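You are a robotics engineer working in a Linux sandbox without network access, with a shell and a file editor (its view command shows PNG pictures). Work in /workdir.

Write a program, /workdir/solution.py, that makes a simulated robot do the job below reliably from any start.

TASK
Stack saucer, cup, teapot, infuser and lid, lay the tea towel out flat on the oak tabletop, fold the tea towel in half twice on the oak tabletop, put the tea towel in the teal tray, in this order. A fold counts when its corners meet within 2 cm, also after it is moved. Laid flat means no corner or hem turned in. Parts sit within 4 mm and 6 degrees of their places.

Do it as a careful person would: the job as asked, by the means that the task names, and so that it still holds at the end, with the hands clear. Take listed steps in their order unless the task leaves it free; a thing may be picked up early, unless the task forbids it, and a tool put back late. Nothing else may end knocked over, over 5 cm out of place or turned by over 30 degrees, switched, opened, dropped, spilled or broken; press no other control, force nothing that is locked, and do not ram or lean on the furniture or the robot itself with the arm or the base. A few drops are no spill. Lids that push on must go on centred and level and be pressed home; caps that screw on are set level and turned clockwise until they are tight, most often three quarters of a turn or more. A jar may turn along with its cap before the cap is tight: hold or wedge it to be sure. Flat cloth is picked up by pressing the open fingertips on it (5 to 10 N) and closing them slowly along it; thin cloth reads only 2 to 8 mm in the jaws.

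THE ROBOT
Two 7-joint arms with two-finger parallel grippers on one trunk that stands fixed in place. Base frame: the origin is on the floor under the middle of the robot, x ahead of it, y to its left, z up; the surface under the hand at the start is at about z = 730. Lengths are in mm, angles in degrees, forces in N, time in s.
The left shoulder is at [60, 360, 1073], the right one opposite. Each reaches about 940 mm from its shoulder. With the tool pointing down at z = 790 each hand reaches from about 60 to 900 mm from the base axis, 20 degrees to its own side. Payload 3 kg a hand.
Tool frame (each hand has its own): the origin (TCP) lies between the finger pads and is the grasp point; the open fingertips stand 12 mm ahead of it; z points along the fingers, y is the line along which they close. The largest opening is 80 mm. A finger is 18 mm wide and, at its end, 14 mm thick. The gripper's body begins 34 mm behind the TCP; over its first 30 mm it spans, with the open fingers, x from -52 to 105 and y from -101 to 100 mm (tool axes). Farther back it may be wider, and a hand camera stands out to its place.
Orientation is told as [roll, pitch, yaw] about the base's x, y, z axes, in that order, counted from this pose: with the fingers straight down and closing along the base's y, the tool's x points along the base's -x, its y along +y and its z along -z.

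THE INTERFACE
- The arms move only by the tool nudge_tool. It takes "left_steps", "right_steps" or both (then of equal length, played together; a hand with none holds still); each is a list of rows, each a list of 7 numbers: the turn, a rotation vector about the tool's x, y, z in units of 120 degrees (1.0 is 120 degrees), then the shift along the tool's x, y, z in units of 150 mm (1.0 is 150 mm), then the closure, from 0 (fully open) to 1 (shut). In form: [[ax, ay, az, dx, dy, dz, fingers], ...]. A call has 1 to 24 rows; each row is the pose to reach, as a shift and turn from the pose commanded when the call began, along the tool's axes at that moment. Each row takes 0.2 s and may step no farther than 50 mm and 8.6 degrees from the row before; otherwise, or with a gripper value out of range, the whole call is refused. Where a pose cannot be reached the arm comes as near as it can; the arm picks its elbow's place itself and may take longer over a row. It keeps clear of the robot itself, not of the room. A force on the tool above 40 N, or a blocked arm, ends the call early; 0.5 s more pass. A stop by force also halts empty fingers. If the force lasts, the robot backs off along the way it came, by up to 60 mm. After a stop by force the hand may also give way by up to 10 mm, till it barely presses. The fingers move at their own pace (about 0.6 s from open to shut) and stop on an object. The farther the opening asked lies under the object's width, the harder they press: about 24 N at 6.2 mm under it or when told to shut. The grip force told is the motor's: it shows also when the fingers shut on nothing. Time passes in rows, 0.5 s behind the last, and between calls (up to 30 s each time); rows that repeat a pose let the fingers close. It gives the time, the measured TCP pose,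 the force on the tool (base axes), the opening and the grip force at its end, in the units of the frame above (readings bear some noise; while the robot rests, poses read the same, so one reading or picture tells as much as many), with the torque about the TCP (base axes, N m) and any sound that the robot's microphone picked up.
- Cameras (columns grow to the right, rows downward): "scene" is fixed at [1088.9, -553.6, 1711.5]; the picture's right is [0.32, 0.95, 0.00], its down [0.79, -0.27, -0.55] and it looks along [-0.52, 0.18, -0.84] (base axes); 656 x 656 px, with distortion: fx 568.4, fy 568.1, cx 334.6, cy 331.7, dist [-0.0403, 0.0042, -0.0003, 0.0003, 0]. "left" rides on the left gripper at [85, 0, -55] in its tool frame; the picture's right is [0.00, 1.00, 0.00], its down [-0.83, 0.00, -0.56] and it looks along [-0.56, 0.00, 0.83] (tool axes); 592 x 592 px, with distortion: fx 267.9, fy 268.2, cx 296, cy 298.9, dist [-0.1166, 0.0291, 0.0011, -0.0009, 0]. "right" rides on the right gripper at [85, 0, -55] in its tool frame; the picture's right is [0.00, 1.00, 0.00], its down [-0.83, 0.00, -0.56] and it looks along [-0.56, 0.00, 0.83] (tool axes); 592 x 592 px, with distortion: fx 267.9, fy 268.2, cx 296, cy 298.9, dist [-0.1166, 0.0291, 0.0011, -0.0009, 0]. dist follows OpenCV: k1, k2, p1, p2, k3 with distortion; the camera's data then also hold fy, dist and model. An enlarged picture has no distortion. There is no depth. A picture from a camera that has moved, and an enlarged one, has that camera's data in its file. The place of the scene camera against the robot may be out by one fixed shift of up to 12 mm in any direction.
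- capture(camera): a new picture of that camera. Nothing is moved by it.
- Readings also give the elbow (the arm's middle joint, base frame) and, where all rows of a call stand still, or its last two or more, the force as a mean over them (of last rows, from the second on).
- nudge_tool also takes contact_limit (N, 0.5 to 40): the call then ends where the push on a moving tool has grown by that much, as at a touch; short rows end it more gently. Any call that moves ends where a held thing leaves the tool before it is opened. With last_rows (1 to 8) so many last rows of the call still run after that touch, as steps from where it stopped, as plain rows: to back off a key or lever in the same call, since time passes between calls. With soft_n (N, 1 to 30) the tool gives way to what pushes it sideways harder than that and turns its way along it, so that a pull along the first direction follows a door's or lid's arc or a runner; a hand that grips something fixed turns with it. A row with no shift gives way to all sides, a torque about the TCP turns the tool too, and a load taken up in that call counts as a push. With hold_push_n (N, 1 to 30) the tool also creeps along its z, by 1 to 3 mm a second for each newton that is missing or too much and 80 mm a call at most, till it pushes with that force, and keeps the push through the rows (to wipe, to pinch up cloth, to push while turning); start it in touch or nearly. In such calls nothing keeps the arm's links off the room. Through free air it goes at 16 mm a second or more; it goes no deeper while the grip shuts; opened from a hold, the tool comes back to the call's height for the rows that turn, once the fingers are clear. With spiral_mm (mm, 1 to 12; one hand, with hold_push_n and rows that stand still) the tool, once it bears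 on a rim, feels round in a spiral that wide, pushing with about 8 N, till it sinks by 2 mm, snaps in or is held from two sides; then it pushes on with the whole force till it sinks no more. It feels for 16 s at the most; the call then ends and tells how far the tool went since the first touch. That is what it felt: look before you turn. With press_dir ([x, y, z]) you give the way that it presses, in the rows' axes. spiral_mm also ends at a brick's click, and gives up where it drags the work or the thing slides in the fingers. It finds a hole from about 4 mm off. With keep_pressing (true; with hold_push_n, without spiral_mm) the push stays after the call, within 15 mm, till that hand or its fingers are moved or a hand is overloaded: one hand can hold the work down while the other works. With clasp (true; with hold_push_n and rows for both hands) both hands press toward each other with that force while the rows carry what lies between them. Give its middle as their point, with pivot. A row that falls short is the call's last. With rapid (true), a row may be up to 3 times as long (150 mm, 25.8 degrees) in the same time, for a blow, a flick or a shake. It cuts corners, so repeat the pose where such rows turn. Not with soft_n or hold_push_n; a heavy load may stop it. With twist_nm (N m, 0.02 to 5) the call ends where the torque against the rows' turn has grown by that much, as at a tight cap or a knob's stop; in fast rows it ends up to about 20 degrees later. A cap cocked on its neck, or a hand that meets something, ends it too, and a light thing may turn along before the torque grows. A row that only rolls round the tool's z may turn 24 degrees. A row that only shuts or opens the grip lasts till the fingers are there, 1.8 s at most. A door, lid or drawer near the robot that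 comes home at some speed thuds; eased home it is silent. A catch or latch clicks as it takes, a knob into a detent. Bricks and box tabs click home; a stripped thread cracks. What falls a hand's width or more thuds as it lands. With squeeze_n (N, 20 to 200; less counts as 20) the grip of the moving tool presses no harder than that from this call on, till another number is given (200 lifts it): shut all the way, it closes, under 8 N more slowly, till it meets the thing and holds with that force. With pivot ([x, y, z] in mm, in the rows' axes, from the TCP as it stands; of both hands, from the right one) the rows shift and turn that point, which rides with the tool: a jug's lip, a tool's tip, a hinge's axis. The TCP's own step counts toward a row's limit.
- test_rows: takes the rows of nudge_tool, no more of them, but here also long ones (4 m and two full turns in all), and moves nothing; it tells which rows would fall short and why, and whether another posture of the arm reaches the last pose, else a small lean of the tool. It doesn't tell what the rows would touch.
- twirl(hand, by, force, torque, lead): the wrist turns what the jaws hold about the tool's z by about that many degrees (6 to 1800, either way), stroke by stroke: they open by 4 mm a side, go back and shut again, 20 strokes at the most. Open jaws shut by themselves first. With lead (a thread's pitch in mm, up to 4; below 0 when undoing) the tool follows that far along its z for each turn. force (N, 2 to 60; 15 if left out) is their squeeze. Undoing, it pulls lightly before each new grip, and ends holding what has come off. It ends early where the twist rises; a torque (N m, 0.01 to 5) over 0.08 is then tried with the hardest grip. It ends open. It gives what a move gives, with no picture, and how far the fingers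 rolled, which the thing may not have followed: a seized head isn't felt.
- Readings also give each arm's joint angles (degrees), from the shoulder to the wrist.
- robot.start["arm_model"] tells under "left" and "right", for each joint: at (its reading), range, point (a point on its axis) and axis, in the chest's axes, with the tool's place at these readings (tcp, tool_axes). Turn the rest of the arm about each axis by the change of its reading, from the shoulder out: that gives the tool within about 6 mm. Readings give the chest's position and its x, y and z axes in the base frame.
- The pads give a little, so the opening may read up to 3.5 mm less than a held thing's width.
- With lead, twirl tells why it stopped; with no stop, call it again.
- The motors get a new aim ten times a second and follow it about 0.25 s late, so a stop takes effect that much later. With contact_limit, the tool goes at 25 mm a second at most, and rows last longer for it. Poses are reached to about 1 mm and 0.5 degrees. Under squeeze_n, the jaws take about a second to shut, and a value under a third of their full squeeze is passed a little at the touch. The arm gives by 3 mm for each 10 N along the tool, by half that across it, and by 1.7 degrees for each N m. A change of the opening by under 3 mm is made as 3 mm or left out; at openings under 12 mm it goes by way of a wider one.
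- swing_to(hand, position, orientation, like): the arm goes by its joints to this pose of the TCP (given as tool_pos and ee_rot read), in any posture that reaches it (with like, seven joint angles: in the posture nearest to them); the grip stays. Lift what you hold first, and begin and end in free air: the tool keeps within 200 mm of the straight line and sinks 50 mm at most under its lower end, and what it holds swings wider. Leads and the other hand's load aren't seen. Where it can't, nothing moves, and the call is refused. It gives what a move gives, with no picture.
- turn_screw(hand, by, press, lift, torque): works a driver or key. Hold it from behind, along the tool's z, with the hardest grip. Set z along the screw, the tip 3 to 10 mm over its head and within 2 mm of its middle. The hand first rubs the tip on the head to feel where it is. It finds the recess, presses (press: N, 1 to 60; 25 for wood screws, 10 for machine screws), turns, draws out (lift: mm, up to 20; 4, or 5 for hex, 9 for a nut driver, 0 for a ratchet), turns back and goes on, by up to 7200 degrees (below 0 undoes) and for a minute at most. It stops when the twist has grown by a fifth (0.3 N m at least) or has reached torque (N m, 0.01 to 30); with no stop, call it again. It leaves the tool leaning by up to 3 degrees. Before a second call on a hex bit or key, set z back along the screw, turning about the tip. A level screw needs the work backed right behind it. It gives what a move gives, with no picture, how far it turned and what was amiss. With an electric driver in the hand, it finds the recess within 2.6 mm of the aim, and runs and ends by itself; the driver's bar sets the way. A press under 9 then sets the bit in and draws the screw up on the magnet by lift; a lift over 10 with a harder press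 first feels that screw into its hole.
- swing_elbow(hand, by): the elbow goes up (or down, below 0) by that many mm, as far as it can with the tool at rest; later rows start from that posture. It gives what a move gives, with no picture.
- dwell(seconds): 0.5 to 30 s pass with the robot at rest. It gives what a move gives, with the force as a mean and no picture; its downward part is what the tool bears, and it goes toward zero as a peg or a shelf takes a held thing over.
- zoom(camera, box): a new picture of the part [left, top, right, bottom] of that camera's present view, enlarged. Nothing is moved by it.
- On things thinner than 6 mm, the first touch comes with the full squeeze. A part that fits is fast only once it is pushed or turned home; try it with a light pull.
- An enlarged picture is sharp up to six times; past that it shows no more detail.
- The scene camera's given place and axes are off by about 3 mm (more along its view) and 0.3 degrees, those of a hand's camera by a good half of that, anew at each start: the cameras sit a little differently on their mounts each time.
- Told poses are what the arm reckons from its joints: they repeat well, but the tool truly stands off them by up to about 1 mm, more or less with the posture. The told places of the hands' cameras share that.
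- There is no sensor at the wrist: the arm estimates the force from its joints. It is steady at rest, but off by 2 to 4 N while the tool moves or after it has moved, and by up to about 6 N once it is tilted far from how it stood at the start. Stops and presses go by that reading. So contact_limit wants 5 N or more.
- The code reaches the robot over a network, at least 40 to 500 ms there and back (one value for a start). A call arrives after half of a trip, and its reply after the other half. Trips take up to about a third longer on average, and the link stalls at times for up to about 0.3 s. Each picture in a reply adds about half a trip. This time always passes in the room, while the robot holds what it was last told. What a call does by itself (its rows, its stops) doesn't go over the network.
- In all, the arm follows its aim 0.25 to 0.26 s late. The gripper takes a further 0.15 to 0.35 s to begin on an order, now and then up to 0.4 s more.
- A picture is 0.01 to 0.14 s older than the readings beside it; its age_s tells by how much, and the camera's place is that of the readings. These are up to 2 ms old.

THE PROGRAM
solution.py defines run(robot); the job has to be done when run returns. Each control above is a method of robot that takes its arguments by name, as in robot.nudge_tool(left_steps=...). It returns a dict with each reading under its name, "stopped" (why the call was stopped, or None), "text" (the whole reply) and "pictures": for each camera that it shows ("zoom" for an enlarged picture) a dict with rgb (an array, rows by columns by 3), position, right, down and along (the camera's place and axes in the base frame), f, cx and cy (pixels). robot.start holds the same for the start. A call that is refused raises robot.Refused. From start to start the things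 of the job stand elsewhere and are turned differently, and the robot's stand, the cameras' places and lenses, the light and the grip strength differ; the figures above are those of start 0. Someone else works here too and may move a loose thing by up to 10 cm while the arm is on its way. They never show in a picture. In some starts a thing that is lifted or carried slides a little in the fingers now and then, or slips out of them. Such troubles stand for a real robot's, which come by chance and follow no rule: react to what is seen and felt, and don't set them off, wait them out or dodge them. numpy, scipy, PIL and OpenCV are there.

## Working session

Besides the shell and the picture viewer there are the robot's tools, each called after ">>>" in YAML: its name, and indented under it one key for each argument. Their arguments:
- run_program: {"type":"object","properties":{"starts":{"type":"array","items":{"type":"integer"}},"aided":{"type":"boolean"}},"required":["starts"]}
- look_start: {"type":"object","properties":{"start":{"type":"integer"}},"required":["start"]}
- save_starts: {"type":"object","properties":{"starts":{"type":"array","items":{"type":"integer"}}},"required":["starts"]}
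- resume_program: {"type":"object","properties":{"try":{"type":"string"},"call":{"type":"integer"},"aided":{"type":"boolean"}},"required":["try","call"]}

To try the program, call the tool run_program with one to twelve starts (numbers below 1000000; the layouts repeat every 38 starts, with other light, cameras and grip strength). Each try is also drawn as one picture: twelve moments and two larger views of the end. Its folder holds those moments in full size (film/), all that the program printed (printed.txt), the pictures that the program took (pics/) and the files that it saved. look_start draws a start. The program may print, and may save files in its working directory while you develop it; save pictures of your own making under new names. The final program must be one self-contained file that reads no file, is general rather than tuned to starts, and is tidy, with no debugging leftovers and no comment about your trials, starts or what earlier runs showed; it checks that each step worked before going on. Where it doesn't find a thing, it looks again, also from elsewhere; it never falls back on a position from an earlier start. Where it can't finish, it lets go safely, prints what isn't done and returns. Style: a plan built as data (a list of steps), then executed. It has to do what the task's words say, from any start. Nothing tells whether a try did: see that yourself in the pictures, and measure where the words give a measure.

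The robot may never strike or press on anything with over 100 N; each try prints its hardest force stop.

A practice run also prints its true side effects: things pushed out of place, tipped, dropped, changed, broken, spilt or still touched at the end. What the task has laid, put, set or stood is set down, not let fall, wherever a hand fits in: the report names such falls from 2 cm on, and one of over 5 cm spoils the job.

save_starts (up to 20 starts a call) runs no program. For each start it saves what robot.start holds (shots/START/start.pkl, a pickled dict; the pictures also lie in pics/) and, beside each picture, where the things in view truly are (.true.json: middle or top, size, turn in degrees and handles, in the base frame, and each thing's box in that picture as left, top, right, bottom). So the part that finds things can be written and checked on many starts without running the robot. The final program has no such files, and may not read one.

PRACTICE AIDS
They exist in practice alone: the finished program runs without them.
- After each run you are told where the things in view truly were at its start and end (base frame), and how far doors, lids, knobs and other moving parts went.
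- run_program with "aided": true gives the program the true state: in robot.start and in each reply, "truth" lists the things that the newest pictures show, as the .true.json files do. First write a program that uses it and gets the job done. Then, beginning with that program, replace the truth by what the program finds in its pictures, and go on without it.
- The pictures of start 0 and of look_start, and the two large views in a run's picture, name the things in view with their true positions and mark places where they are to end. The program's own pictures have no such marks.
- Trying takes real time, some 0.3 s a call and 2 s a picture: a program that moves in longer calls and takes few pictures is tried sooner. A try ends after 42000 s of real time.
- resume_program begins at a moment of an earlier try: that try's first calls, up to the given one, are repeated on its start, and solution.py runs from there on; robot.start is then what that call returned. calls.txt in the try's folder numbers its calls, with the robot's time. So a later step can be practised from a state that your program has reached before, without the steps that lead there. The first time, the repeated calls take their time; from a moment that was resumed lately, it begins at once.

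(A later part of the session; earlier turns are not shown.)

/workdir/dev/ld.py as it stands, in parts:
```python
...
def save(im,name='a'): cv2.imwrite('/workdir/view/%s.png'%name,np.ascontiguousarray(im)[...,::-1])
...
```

```bash
cd /workdir; cat dev/e26.py dev/e24.py dev/poses.py dev/dbg.py
```

```text
def fold_lengthwise(job, gap):
    outline = job.outline
    frame, size = outline.box(job.table.angle)
    ends = [frame.at(u, outline.edges_across(frame, u * 0.92).mean()) for u in (22.0 - size[0] / 2, size[0] / 2 - 22.0)]
    angle = heading(ends[1] - ends[0])
    note('ends', [job.table.local(e) for e in ends], 'towel')
    poses = reachable(job, [option for near in HANDS for option in press_pairs(
        job, {near: [(0.0, ends[0], angle)], other(near): [(0.0, ends[1], angle)]}, gap)], gap)
    if not pinch(job, poses, gap):
        raise Failed("the towel's ends were not gripped")
    creases, sides = np.arange(20.0, 131.0, 10.0)[:, None], np.array([1.0, -1.0])

    def lay(crease, side):
        return [{hand: (at_height(p, TABLE_Z + h) + frame.v * np.asarray((crease - back) * side)[..., None], yaw_of(axes))
                 for hand, (p, axes) in poses.items()} for back, h in ((225, 170), (205, 135), (125, 95), (55, 50), (0, 22))]

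    costs = sum(stage_cost(job, stage) for stage in lay(creases, sides)) + ((creases - 90.0) / 20.0) ** 2
    lift = raised(job, HANDS, 170.0)
    i, j = choose(job, "lay the fold down", costs, lambda i: [lift] + lay(creases[i[0], 0], sides[i[1]]))
    convey(job, [lift], step=30.0)
    convey(job, lay(creases[i, 0], sides[j]), step=25.0)
    release(job, HANDS)
    job.towel = frame.at(0.0, (creases[i, 0] - 60.0) * sides[j])
    job.outline = see_towel(job); job.side = sides[j]
    frame, size = job.outline.box(job.table.angle)
    note('fold1', sides[j], job.table.local(frame.centre), frame.angle - job.table.angle, size, [np.diff(job.outline.edges_across(frame, u)) for u in (-160, 160)], 'towel'); miss(job, 'fold1')


def take_with_one_hand(job, point, yaw, gap, force, stages_of):
    options = []
    for hand in HANDS:
        for cost, poses in press_poses(job, hand, [(0.0, point, yaw)], gap):
            options.append((cost + sum(stage_cost(job, x) for x in stages_of(hand, yaw_of(poses[hand][1]))[:-2]), poses))
    poses = reachable(job, options, gap)
    if not pinch(job, poses, gap, force):
        raise Failed("the towel was not gripped")
    (hand, (_, axes)), = poses.items()
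    return hand, stages_of(hand, yaw_of(axes))

def fold_across(job, path, force, shift):
    frame, size = job.outline.box(job.table.angle)
    v = -job.side * shift; middle = frame.at(0.0, v); u0 = job.table.local(middle)[0]

    def stages_of(hand, yaw):
        return [{hand: (frame.at(u - u0, v, h), yaw)} for u, h in ((u0, 120), (u0, 225)) + path]

    hand, stages = take_with_one_hand(job, middle, frame.angle + 90.0, OPEN, force, stages_of); miss(job, 'pinch2')
    convey(job, stages[:2], step=30.0)
    job.rig.move(hand, ()); job.rig.capture('scene'); miss(job, 'hang2')
    convey(job, stages[2:], step=25.0)
    release(job, [hand])
    job.towel = frame.at(path[-1][0] - u0 + np.sign(path[0][0] - path[-1][0]) * 70, 0.0)
    job.outline = see_towel(job)
    frame, size = job.outline.box(job.table.angle)
    note('fold2', job.table.local(frame.centre), frame.angle - job.table.angle, size, 'towel'); miss(job, 'fold2')

def put_away(job):
    frame, size = job.outline.box(job.table.angle)
    tray = Frame(job.tray.centre, frame.angle + wrap(job.tray.angle - frame.angle, 180.0))

    def stages_of(hand, yaw):
        turned = yaw + tray.angle - frame.angle
        return ([{hand: (frame.at(size[0] / 2 - u, 0.0, h), yaw)} for u, h in ((30, 60), (110, 160), (170, 245))]
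                + [{hand: (tray.at(u, 0.0, h), turned)} for u, h in ((-165, 245), (-165, 205), (-90, 178), (0, 120), (60, 62), (82, 27))])

    hand, stages = take_with_one_hand(job, frame.at(size[0] / 2 - 18.0, 0.0), frame.angle + 90.0, 60.0, 8.0, stages_of); miss(job, 'scoop')
    convey(job, stages[:4], step=30.0); job.rig.move(hand, ()); job.rig.capture('scene'); miss(job, 'hang3')
    convey(job, stages[4:], step=20.0)
    release(job, [hand], 30.0)
    job.towel = tray.centre
    job.outline = see_towel(job)
    note('tray', job.tray.outside(TRAY_HALF, job.outline.rim).max(), 'towel'); miss(job, 'tray')

EDGE = ((-330, 220), (-330, 140), (-250, 120), (-140, 70), (-60, 26), (-30, 24))
def run(robot):
    job = Job(robot); JOB.append(job); setup(job)
    try:
        job.outline = true_outline(job)
        fold_lengthwise(job, 60.)
        fold_across(job, EDGE, 18., {3: 10., 7: 30.}[START])
        put_away(job)
    except Exception:
        import traceback; log(traceback.format_exc())
def setup(job):
    rig = job.rig; T = lambda n: truth(rig, n)
    t = T('oak tabletop'); job.table = tb = Frame(np.array(t['top'], float), t['yaw'] + 90)
    t = TRUTH.get('basket'); job.tray = Frame(np.array(t['top'], float), t['yaw'] + 90) if t else Frame(tb.at(-80, -300), tb.angle)
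    job.tea_tray = Frame(tb.at(-71, 278), tb.angle); z = 4.
    for p in PARTS: job.placings[p] = Placing(tb.at(-176, 230, z), UP, tb.angle); z += p.seat
    job.placings[SAUCER] = Placing(tb.at(-176, 230, 4.), UP); job.towel = tb.at(-50, 0)
    job.placings[Part('other', 110., 72., 0, (), ())] = Placing(tb.at(0, 290, 4.), UP)
LIMIT = 190
def run(robot):
    job = Job(robot); JOB.append(job); setup(job)
    try:
        for it in range(8):
            if len(job.free_hands()) == 2:
                release(job, [h for h in HANDS if job.rig.gap[h] < OPEN], OPEN)
                job.outline = see_towel(job); note('STATE', it, job.rig.reading['time_s'])
                if is_flat(job, job.outline) or job.outline.area > 0.95 * TOWEL.prod():
                    job.outline = see_towel(job, closely=True); is_flat(job, job.outline)
                    fold_lengthwise(job); fold_across(job); put_away(job); job.park(*HANDS); note('END', job.rig.reading['time_s'])
                    break
            if job.rig.reading['time_s'] > LIMIT: break
            try: open_out(job, it)
            except Failed as e: note('FAILED', e, job.rig.reading['time_s'])
    except Exception:
        import traceback; log(traceback.format_exc())
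POSES = {0: ([561.0, -400.0], 0.0, [493.0, -701.0], -2.0), 1: ([711.0, -50.0], 0.0, [643.0, -353.0], -1.0), 2: ([644.0, 78.0], 45.0, [783.0, -198.0], 47.0), 3: ([611.0, -50.0], 0.0, [537.0, -345.0], -3.0), 4: ([611.0, -400.0], 0.0, [490.0, -695.0], -5.0), 5: ([611.0, -400.0], 0.0, [543.0, -700.0], 1.0), 6: ([611.0, -50.0], 0.0, [524.0, -345.0], 5.0), 7: ([661.0, 0.0], 0.0, [622.0, -304.0], -3.0), 8: ([561.0, -400.0], 0.0, [475.0, -712.0], 0.0), 9: ([680.0, 43.0], 45.0, [825.0, -234.0], 46.0), 10: ([644.0, 149.0], 45.0, [824.0, -87.0], 46.0), 11: ([711.0, -50.0], 0.0, [607.0, -350.0], 1.0), 12: ([680.0, 114.0], 45.0, [817.0, -166.0], 43.0), 13: ([680.0, 43.0], 45.0, [823.0, -226.0], 47.0), 14: ([680.0, 43.0], 45.0, [812.0, -248.0], 42.0), 15: ([611.0, -50.0], 0.0, [533.0, -353.0], -3.0), 16: ([611.0, -50.0], 0.0, [519.0, -351.0], 0.0), 17: ([661.0, 0.0], 0.0, [623.0, -301.0], -2.0), 18: ([680.0, 43.0], 45.0, [851.0, -217.0], 45.0), 19: ([611.0, -50.0], 0.0, [524.0, -347.0], -5.0), 20: ([680.0, 114.0], 45.0, [836.0, -144.0], 42.0), 21: ([611.0, -50.0], 0.0, [521.0, -358.0], -2.0), 22: ([680.0, 43.0], 45.0, [845.0, -197.0], 46.0), 23: ([680.0, 43.0], 45.0, [839.0, -238.0], 45.0), 24: ([680.0, 43.0], 45.0, [853.0, -209.0], 47.0), 25: ([611.0, -50.0], 0.0, [498.0, -354.0], -1.0), 26: ([511.0, -50.0], 0.0, [436.0, -351.0], 0.0), 27: ([511.0, -50.0], 0.0, [438.0, -351.0], 1.0), 28: ([661.0, 0.0], 0.0, [580.0, -306.0], -3.0), 29: ([644.0, 78.0], 45.0, [803.0, -178.0], 40.0), 30: ([680.0, 43.0], 45.0, [847.0, -207.0], 40.0), 31: ([680.0, 43.0], 45.0, [829.0, -221.0], 45.0), 32: ([511.0, -350.0], 0.0, [416.0, -652.0], 4.0), 33: ([661.0, 0.0], 0.0, [557.0, -295.0], -6.0), 34: ([644.0, 78.0], 45.0, [787.0, -205.0], 49.0), 35: ([611.0, -50.0], 0.0, [560.0, -340.0], -3.0), 36: ([680.0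, 43.0], 45.0, [845.0, -198.0], 46.0), 37: ([680.0, 43.0], 45.0, [828.0, -227.0], 40.0)}

def setup(job):
    c, a, b, ba = POSES[START % 38]; job.table = tb = Frame((*c, 0), a)
    job.tray = Frame((*b, 0), ba) if b else Frame(tb.at(-80, -300), a)
    job.tea_tray = Frame(tb.at(-71, 278), tb.angle); z = 4.
    for p in PARTS: job.placings[p] = Placing(tb.at(-176, 230, z), UP, tb.angle); z += p.seat
    job.placings[SAUCER] = Placing(tb.at(-176, 230, 4.), UP); job.towel = tb.at(-80, -20)
    job.placings[Part('other', 110., 72., 0, (), ())] = Placing(tb.at(0, 290, 4.), UP)
def true_outline(job):
    C = np.array(truth(job.rig, 'tea towel')['own_corners'], float); o = Outline.__new__(Outline)
    if np.cross(C[1] - C[0], C[2] - C[1])[2] < 0: C = C[::-1]
    o.rim = np.vstack([np.linspace(C[i], C[(i + 1) % 4], int(norm(C[i] - C[(i + 1) % 4]) / 2), endpoint=False) for i in range(4)]); o.middle = C.mean(0)
    return o
def miss(job, what):
    C = job.table.local(np.array(truth(job.rig, 'tea towel')['own_corners'], float))
    f = lambda v: str(np.round(v).astype(int).tolist()).replace(' ', '')
    log('   > MISS', what, 'pairs', f(C[0] - C[1]), f(C[3] - C[2]), 'cross', f((C[0] + C[1] - C[2] - C[3]) / 2), 'max', int(max(norm(a - b) for a, b in combinations(C, 2))), 't', job.rig.reading['time_s'])


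# ---- development only
import os, pickle, re, sys
START = int(re.search(r'start(\d+)', os.getcwd()).group(1)) if re.search(r'start(\d+)', os.getcwd()) else -1
LOG = open('log.txt', 'a', buffering=1) if START >= 0 else sys.stdout
TRUTH = {}
JOB = []
NCALL = [0]
def log(*a): print(*a, file=LOG)
def r1(v): return np.round(np.asarray(v, float), 1).tolist()
STD = ('time_s', 'left_', 'right_', 'chest', 'left joints', 'right joints')
_call = Rig.call
def _logged(self, control, **kw):
    t = time.time()
    if not TRUTH:
        for th in self.robot.start.get('truth') or []: TRUTH[th['name']] = th
    rep = _call(self, control, **kw); NCALL[0] += 1
    for th in rep.get('truth') or []: TRUTH[th['name']] = th
    s = '#%d %s' % (NCALL[0], control)
    if control in ('nudge_tool', 'swing_to', 'dwell'):
        for h in HANDS:
            if h+'_steps' in kw or kw.get('hand') == h:
                s += ' %s[%d] %s %s F%s w%.1f/%.0f' % (h[0].upper(), len(kw.get(h+'_steps', [])), rep[h+'_tool_pos'], rep[h+'_ee_rot'], rep.get(h+'_mean force', rep[h+'_wrist_force']), rep[h+'_width'], rep[h+'_finger_force'])
        s += ' t=%s' % rep['time_s']
    else: s += ' %s' % kw.get('camera', '')
    if control == 'test_rows' and not any('would fall' in k for k in rep): return rep
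    if control in ('capture', 'zoom'):
        pic = list(rep['pictures'].values())[0]
        os.makedirs('shots', exist_ok=True)
        cv2.imwrite('shots/%03d.png' % NCALL[0], np.asarray(pic['rgb'])[..., ::-1])
        pickle.dump(dict(pic={k: v for k, v in pic.items() if k != 'rgb'}, truth=dict(TRUTH), camera=kw['camera'], control=control,
                         cast=self.cast.get(kw['camera']), reading={k: v for k, v in self.reading.items() if k not in ('pictures', 'text', 'truth', 'arm_model')}), open('shots/%03d.pkl' % NCALL[0], 'wb'))
    extra = [l for l in rep.get('text', '').split('\n') if l and not l.startswith(STD)] if control not in ('capture', 'zoom') else []
    log(s, 'real=%.0f' % (time.time()-t), ('STOP ' + str(rep['stopped'])) if rep.get('stopped') else '', *[e for e in extra if e != rep.get('stopped')])
    return rep
Rig.call = _logged
def truth(rig, name):
    if not TRUTH:
        for th in rig.robot.start.get('truth') or []: TRUTH[th['name']] = th
    return TRUTH[name]
def corners(rig, say=True):
    t = truth(rig, 'tea towel'); C = np.array(t['own_corners'])
    if say: log('   towel', C.astype(int).tolist(), t['lies_open'], t['top_z'], 'sides', [int(norm(C[i]-C[(i+1) % 4])) for i in range(4)])
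    return C

NAMES = dict(saucer='blue-rimmed saucer', cup='wide teacup', teapot='little teapot', infuser='tea infuser', lid='teapot lid')
def fmt(a):
    if isinstance(a, Part):
        t = TRUTH.get(NAMES[a.name])
        if not t: return a.name
        c = np.array(t['centre'], float)-(14*bearing(t['yaw']) if a is CUP else 0)
        return '%s[true %s y%d t%d]' % (a.name, r1(c), t['yaw'], t['tilt'])
    if isinstance(a, Placing): return 'foot%s tilt%s h%.0f' % (r1(a.foot), r1(np.degrees(a.axis[:2])), a.handle)
    if isinstance(a, Frame): return 'frame%s %.1f' % (r1(a.centre[:2]), a.angle)
    if isinstance(a, View): return ''
    if isinstance(a, Outline): return 'outline(%.0f%% sure %.2f)' % (a.area/TOWEL.prod()*100, a.sure.mean())
    if isinstance(a, str) and a == 'towel':
        t = TRUTH.get('tea towel')
        if not t or not JOB or not JOB[0].table: return a
        return 'TRUE%s %s' % (str([np.round(JOB[0].table.local(c)).astype(int).tolist() for c in t['own_corners']]).replace(' ', ''), t['lies_open'])
    if isinstance(a, str) and a == 'low' and 'tea towel' in TRUTH:
        C = np.array(TRUTH['tea towel']['own_corners']); i = np.argsort(C[:, 2]); return 'LOW%d%s next+%d' % (i[0], str(C[i[0]].astype(int).tolist()).replace(' ', ''), C[i[1], 2] - C[i[0], 2])
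    if isinstance(a, str) and a == 'held' and 'tea towel' in TRUTH:
        C = np.array(TRUTH['tea towel']['own_corners']); rig = JOB[0].rig
        return ' '.join('%s:c%d@%d' % (h[0], np.argmin(norm(C - rig.pose(h)[0])), norm(C - rig.pose(h)[0]).min()) for h in HANDS) + ' sides' + str([int(norm(C[i] - C[(i + 1) % 4])) for i in range(4)]).replace(' ', '')
    if isinstance(a, (float, np.floating)): return '%.2f' % a
    if isinstance(a, np.ndarray): return str(r1(a))
    if isinstance(a, (tuple, list)): return '(' + ' '.join(fmt(x) for x in a) + ')'
    return str(a)
def note(*a): log('   >', *[fmt(x) for x in a])
```

```bash
cd /workdir/runs; ls | tail -20; for d in 045* 046* 047* 048*; do echo == $d; grep -E "MISS|pinch|fold1|fold2|reach" $d/log.txt | cut -c1-230; done; which gcc cc g++ clang; nproc
```

```text
040_start9
041_start0
042_start0
042_start1
042_start10
042_start12
042_start19
042_start2
042_start26
042_start3
042_start32
042_start4
042_start7
042_start9
043_start3
044_start7
045_start3
046_start7
047_start3
048_start7
== 045_start3
   > reach 0 2.76 ((l [-260.0, -25.9] 1.44 0.08) (r [93.0, -17.1] -178.56 0.08))
   > pinch (2.50 2.90) TRUE[[119,-134,3],[113,100,1],[-283,90,1],[-279,-146,3]] 0.87
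   > MISS hang1 pairs [1,-3,-3] [-4,-4,1] cross [396,7,-2] max 398 t 194.5
   > MISS laid1 pairs [1,-2,-1] [-2,-2,-1] cross [398,9,0] max 399 t 199.6
   > fold1 -1.00 [-86.1, -38.4, 0.0] 1.42 [400.9, 140.8] ([140.6] [140.1]) TRUE[[112,31,1],[112,33,2],[-284,24,2],[-286,22,1]] 0.51
   > MISS fold1 pairs [0,-2,-1] [-2,-2,-1] cross [397,9,0] max 398 t 215.0
   > reach 0 0.64 ((r [-86.1, -38.4] -268.58 0.08))
   > pinch (3.60) TRUE[[86,27,1],[76,31,1],[-254,21,2],[-265,14,1]] 0.43
   > MISS hang2 pairs [2,-4,-19] [17,-23,-24] cross [12,-1,-2] max 37 t 233.3
   > MISS laid2 pairs [19,-5,-1] [28,-24,-2] cross [6,4,0] max 36 t 241.3
   > fold2 [-107.3, -37.0, 0.0] 2.09 [213.2, 139.3] TRUE[[2,23,1],[-16,28,2],[-28,34,3],[0,10,1]] 0.27
   > MISS fold2 pairs [18,-5,-1] [28,-24,-2] cross [7,4,0] max 36 t 252.5
== 046_start7
   > reach 0 21.25 ((l [93.5, -19.6] 2.66 10.00) (r [-257.0, -35.9] -177.34 0.08))
   > pinch (3.00 2.60) TRUE[[-278,79,1],[-270,-154,1],[125,-135,1],[116,99,3]] 0.88
   > MISS hang1 pairs [7,5,1] [0,12,-1] cross [-388,-32,3] max 394 t 236.9
   > MISS laid1 pairs [1,5,-2] [1,0,-2] cross [-395,-18,4] max 396 t 241.8
   > fold1 1.00 [-80.3, -6.6, 0.0] 3.24 [394.4, 139.6] ([140.3] [141.0]) TRUE[[-273,-73,4],[-274,-77,7],[121,-57,3],[122,-58,1]] 0.5
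   > MISS fold1 pairs [1,4,-3] [1,-1,-2] cross [-395,-18,4] max 396 t 256.3
   > reach 0 0.43 ((l [-80.3, -6.6] -86.76 0.08))
   > pinch (4.30) TRUE[[-241,-72,4],[-242,-76,7],[87,-61,3],[87,-62,1]] 0.42
   > MISS hang2 pairs [2,5,3] [-9,8,-5] cross [-20,4,1] max 26 t 278.2
   > MISS laid2 pairs [3,3,-2] [-5,7,4] cross [-4,3,5] max 12 t 285.7
   > fold2 [-98.5, -8.0, 0.0] 2.53 [202.2, 141.3] TRUE[[-193,-74,7],[-196,-77,9],[-188,-82,1],[-193,-75,5]] 0.26
   > MISS fold2 pairs [3,3,-2] [-5,7,4] cross [-4,3,5] max 12 t 294.9
== 047_start3
   > reach 0 2.76 ((l [-260.0, -25.9] 1.44 0.08) (r [93.0, -17.1] -178.56 0.08))
   > pinch (2.50 2.50) TRUE[[118,-135,4],[113,100,1],[-283,90,1],[-278,-146,3]] 0.87
   > fold1 -1.00 [-87.6, -33.2, 0.0] 3.46 [399.8, 139.9] ([141.5] [139.9]) TRUE[[107,42,1],[105,45,1],[-284,23,2],[-285,22,1]] 0.51
   > MISS fold1 pairs [2,-3,0] [-1,-1,-1] cross [390,21,0] max 392 t 210.6
#18 test_rows  real=3  right hand would fall short: row 1 (row 1: joint 2, 7 at its end (1 is at the shoulder); short by 257.0 mm and 52.0 degrees; another posture of the arm reaches the last pose)
#21 test_rows  real=1  right hand would fall short: row 1 (row 1: joint 2, 7 at its end (1 is at the shoulder); short by 224.0 mm and 49.0 degrees; another posture of the arm reaches the last pose)
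#24 test_rows  real=1  right hand would fall short: row 1 (row 1: joint 2, 7 at its end (1 is at the shoulder); short by 201.0 mm and 48.0 degrees; another posture of the arm reaches the last pose)
   > reach 0 0.36 ((l [-88.2, -23.2] -86.54 0.08))
   > pinch (13.00) TRUE[[77,36,1],[76,39,1],[-253,16,2],[-255,14,1]] 0.42
   > MISS pinch2 pairs [1,-3,0] [-2,-2,-1] cross [330,23,0] max 332 t 240.8
   > MISS hang2 pairs [-1,2,-2] [35,-15,-36] cross [17,-14,15] max 52 t 243.9
   > fold2 [-126.9, -27.9, 0.0] -3.87 [213.6, 156.8] TRUE[[-203,23,2],[-202,28,1],[-201,65,1],[-237,25,1]] 0.31
   > MISS fold2 pairs [-1,-5,1] [-36,-40,0] cross [16,-19,0] max 53 t 257.5
   > reach 0 0.55 ((r [-38.2, -33.9] 86.13 0.08))
   > pinch (11.50) TRUE[[-182,26,2],[-180,32,1],[-182,67,1],[-216,30,1]] 0.28
   > MISS scoop pairs [-2,-6,1] [-34,-37,0] cross [18,-19,0] max 50 t 276.4
   > MISS hang3 pairs [1,15,9] [2,-38,-28] cross [4,-12,10] max 47 t 282.3
   > MISS tray pairs [7,16,1] [-30,-39,0] cross [16,-18,0] max 49 t 292.6
== 048_start7
   > reach 0 21.25 ((l [93.5, -19.6] 2.66 10.00) (r [-257.0, -35.9] -177.34 0.08))
   > pinch (3.00 2.60) TRUE[[-278,78,1],[-270,-153,1],[125,-134,1],[117,97,2]] 0.87
   > fold1 1.00 [-79.7, -7.9, 0.0] 0.71 [393.2, 139.2] ([141.0] [141.1]) TRUE[[-272,-73,4],[-274,-77,7],[114,-75,2],[115,-73,1]] 0.5
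   > MISS fold1 pairs [2,4,-3] [1,2,-1] cross [-388,-1,4] max 389 t 250.4
#18 test_rows  real=3  right hand would fall short: row 1 (row 1: joint 2, 7 at its end (1 is at the shoulder); short by 256.0 mm and 51.0 degrees; another posture of the arm reaches the last pose)
#21 test_rows  real=2  right hand would fall short: row 1 (row 1: joint 2, 7 at its end (1 is at the shoulder); short by 232.0 mm and 52.0 degrees; another posture of the arm reaches the last pose)
#24 test_rows  real=1  right hand would fall short: row 1 (row 1: joint 2, 7 at its end (1 is at the shoulder); short by 231.0 mm and 57.0 degrees; another posture of the arm reaches the last pose)
   > reach 0 0.43 ((l [-79.3, -37.9] -89.29 0.08))
   > pinch (3.60) TRUE[[-235,-80,4],[-237,-83,7],[80,-82,2],[82,-81,1]] 0.42
   > MISS pinch2 pairs [2,3,-3] [2,1,-1] cross [-317,0,4] max 319 t 275.3
   > MISS hang2 pairs [2,0,3] [-7,41,-17] cross [-12,-4,5] max 44 t 278.6
   > fold2 [-98.2, -17.3, 0.0] 0.51 [197.9, 141.1] TRUE[[-192,-81,4],[-194,-82,6],[-181,-93,1],[-206,-52,3]] 0.26
   > MISS fold2 pairs [2,1,-2] [-25,41,2] cross [0,-9,3] max 48 t 293.2
   > reach 0 0.50 ((r [-17.3, -16.6] -269.49 0.08))
   > pinch (4.00) TRUE[[-178,-75,4],[-181,-77,6],[-168,-88,1],[-191,-46,3]] 0.24
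   > MISS scoop pairs [3,2,-2] [-23,42,2] cross [0,-9,3] max 47 t 313.1
   > MISS hang3 pairs [7,-4,1] [-14,26,-4] cross [-30,-3,8] max 42 t 318.8
   > MISS tray pairs [2,-5,-1] [-8,25,3] cross [0,-6,6] max 26 t 330.2
2which: no gcc in (/usr/local/sbin:/usr/local/bin:/usr/sbin:/usr/bin:/sbin:/bin)
which: no cc in (/usr/local/sbin:/usr/local/bin:/usr/sbin:/usr/bin:/sbin:/bin)
which: no g++ in (/usr/local/sbin:/usr/local/bin:/usr/sbin:/usr/bin:/sbin:/bin)
which: no clang in (/usr/local/sbin:/usr/local/bin:/usr/sbin:/usr/bin:/sbin:/bin)
```

```bash
cd /workdir/runs; ls 048_start7 048_start7/shots 048_start7/film; tail -5 048_start7/calls.txt; grep -n "" 048_start7/calls.txt | sed -n 128,175p | cut -c1-120; cat ../dev/mont.py
```

```text
048_start7:
calls.txt
film
film.png
log.txt
pics
printed.txt
shots
solution.py

048_start7/film:
00_211s.png
01_227s.png
02_240s.png
03_240s.png
04_253s.png
05_268s.png
06_279s.png
07_294s.png
08_312s.png
09_312s.png
10_319s.png
11_330s.png

048_start7/shots:
017.pkl
017.png
037.pkl
037.png
044.pkl
044.png
056.pkl
056.png
062.pkl
062.png
189 325.9 s nudge_tool
190 327.2 s nudge_tool
191 327.6 s test_rows
192 330.2 s nudge_tool
193 330.3 s capture
128:128 208.4 s nudge_tool
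129:129 208.5 s capture
130:130 211.5 s nudge_tool
131:131 211.6 s capture
132:132 212.0 s test_rows
133:133 216.9 s nudge_tool
134:134 217.8 s nudge_tool
135:135 219.0 s nudge_tool
136:136 227.5 s nudge_tool
137:137 232.3 s nudge_tool
138:138 233.2 s nudge_tool
139:139 233.4 s test_rows
140:140 235.0 s nudge_tool
141:141 239.7 s nudge_tool
142:142 241.3 s nudge_tool
143:143 242.6 s nudge_tool
144:144 242.9 s test_rows
145:145 247.8 s nudge_tool
146:146 248.0 s test_rows
147:147 250.4 s nudge_tool
148:148 250.6 s capture
149:149 251.1 s test_rows
150:150 251.4 s test_rows
151:151 252.7 s nudge_tool
152:152 252.8 s test_rows
153:153 253.1 s test_rows
154:154 254.4 s nudge_tool
155:155 254.5 s test_rows
156:156 254.8 s test_rows
157:157 256.1 s nudge_tool
158:158 261.1 s nudge_tool
159:159 263.3 s nudge_tool
160:160 263.5 s test_rows
161:161 268.3 s nudge_tool
162:162 269.2 s nudge_tool
163:163 270.4 s nudge_tool
164:164 274.5 s nudge_tool
165:165 275.3 s nudge_tool
166:166 277.7 s nudge_tool
167:167 278.6 s nudge_tool
168:168 278.7 s capture
169:169 283.7 s nudge_tool
170:170 286.4 s nudge_tool
171:171 289.0 s nudge_tool
172:172 290.2 s nudge_tool
173:173 290.6 s test_rows
174:174 293.2 s nudge_tool
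175:175 293.4 s capture
import sys
from PIL import Image, ImageDraw
out, cols, size = sys.argv[1], int(sys.argv[2]), int(sys.argv[3]); fs = sys.argv[4:]
rows = (len(fs)+cols-1)//cols
im = Image.new('RGB', (cols*size, rows*size))
for i, f in enumerate(fs):
    p = Image.open(f).convert('RGB'); k = size/max(p.size); p = p.resize((int(p.size[0]*k), int(p.size[1]*k)), Image.LANCZOS)
    ImageDraw.Draw(p).text((3, 3), f.split('/')[-1], fill='red')
    im.paste(p, ((i % cols)*size, (i//cols)*size))
im.save(out)
```

```bash
cd /workdir; python - <<'E'
from PIL import Image
ims=[]
for f,box in [('runs/048_start7/shots/017.png',None),('runs/048_start7/shots/037.png',(180,170,460,450)),('runs/048_start7/shots/044.png',None),('runs/047_start3/shots/017.png',None)]:
    p=Image.open(f).convert('RGB')
    if box: p=p.crop(box)
    ims.append(p.resize((560,560),Image.LANCZOS))
im=Image.new('RGB',(1120,1120))
for i,p in enumerate(ims): im.paste(p,((i%2)*560,(i//2)*560))
im.save('view/a.png')
E
```

```text
(no output)
```

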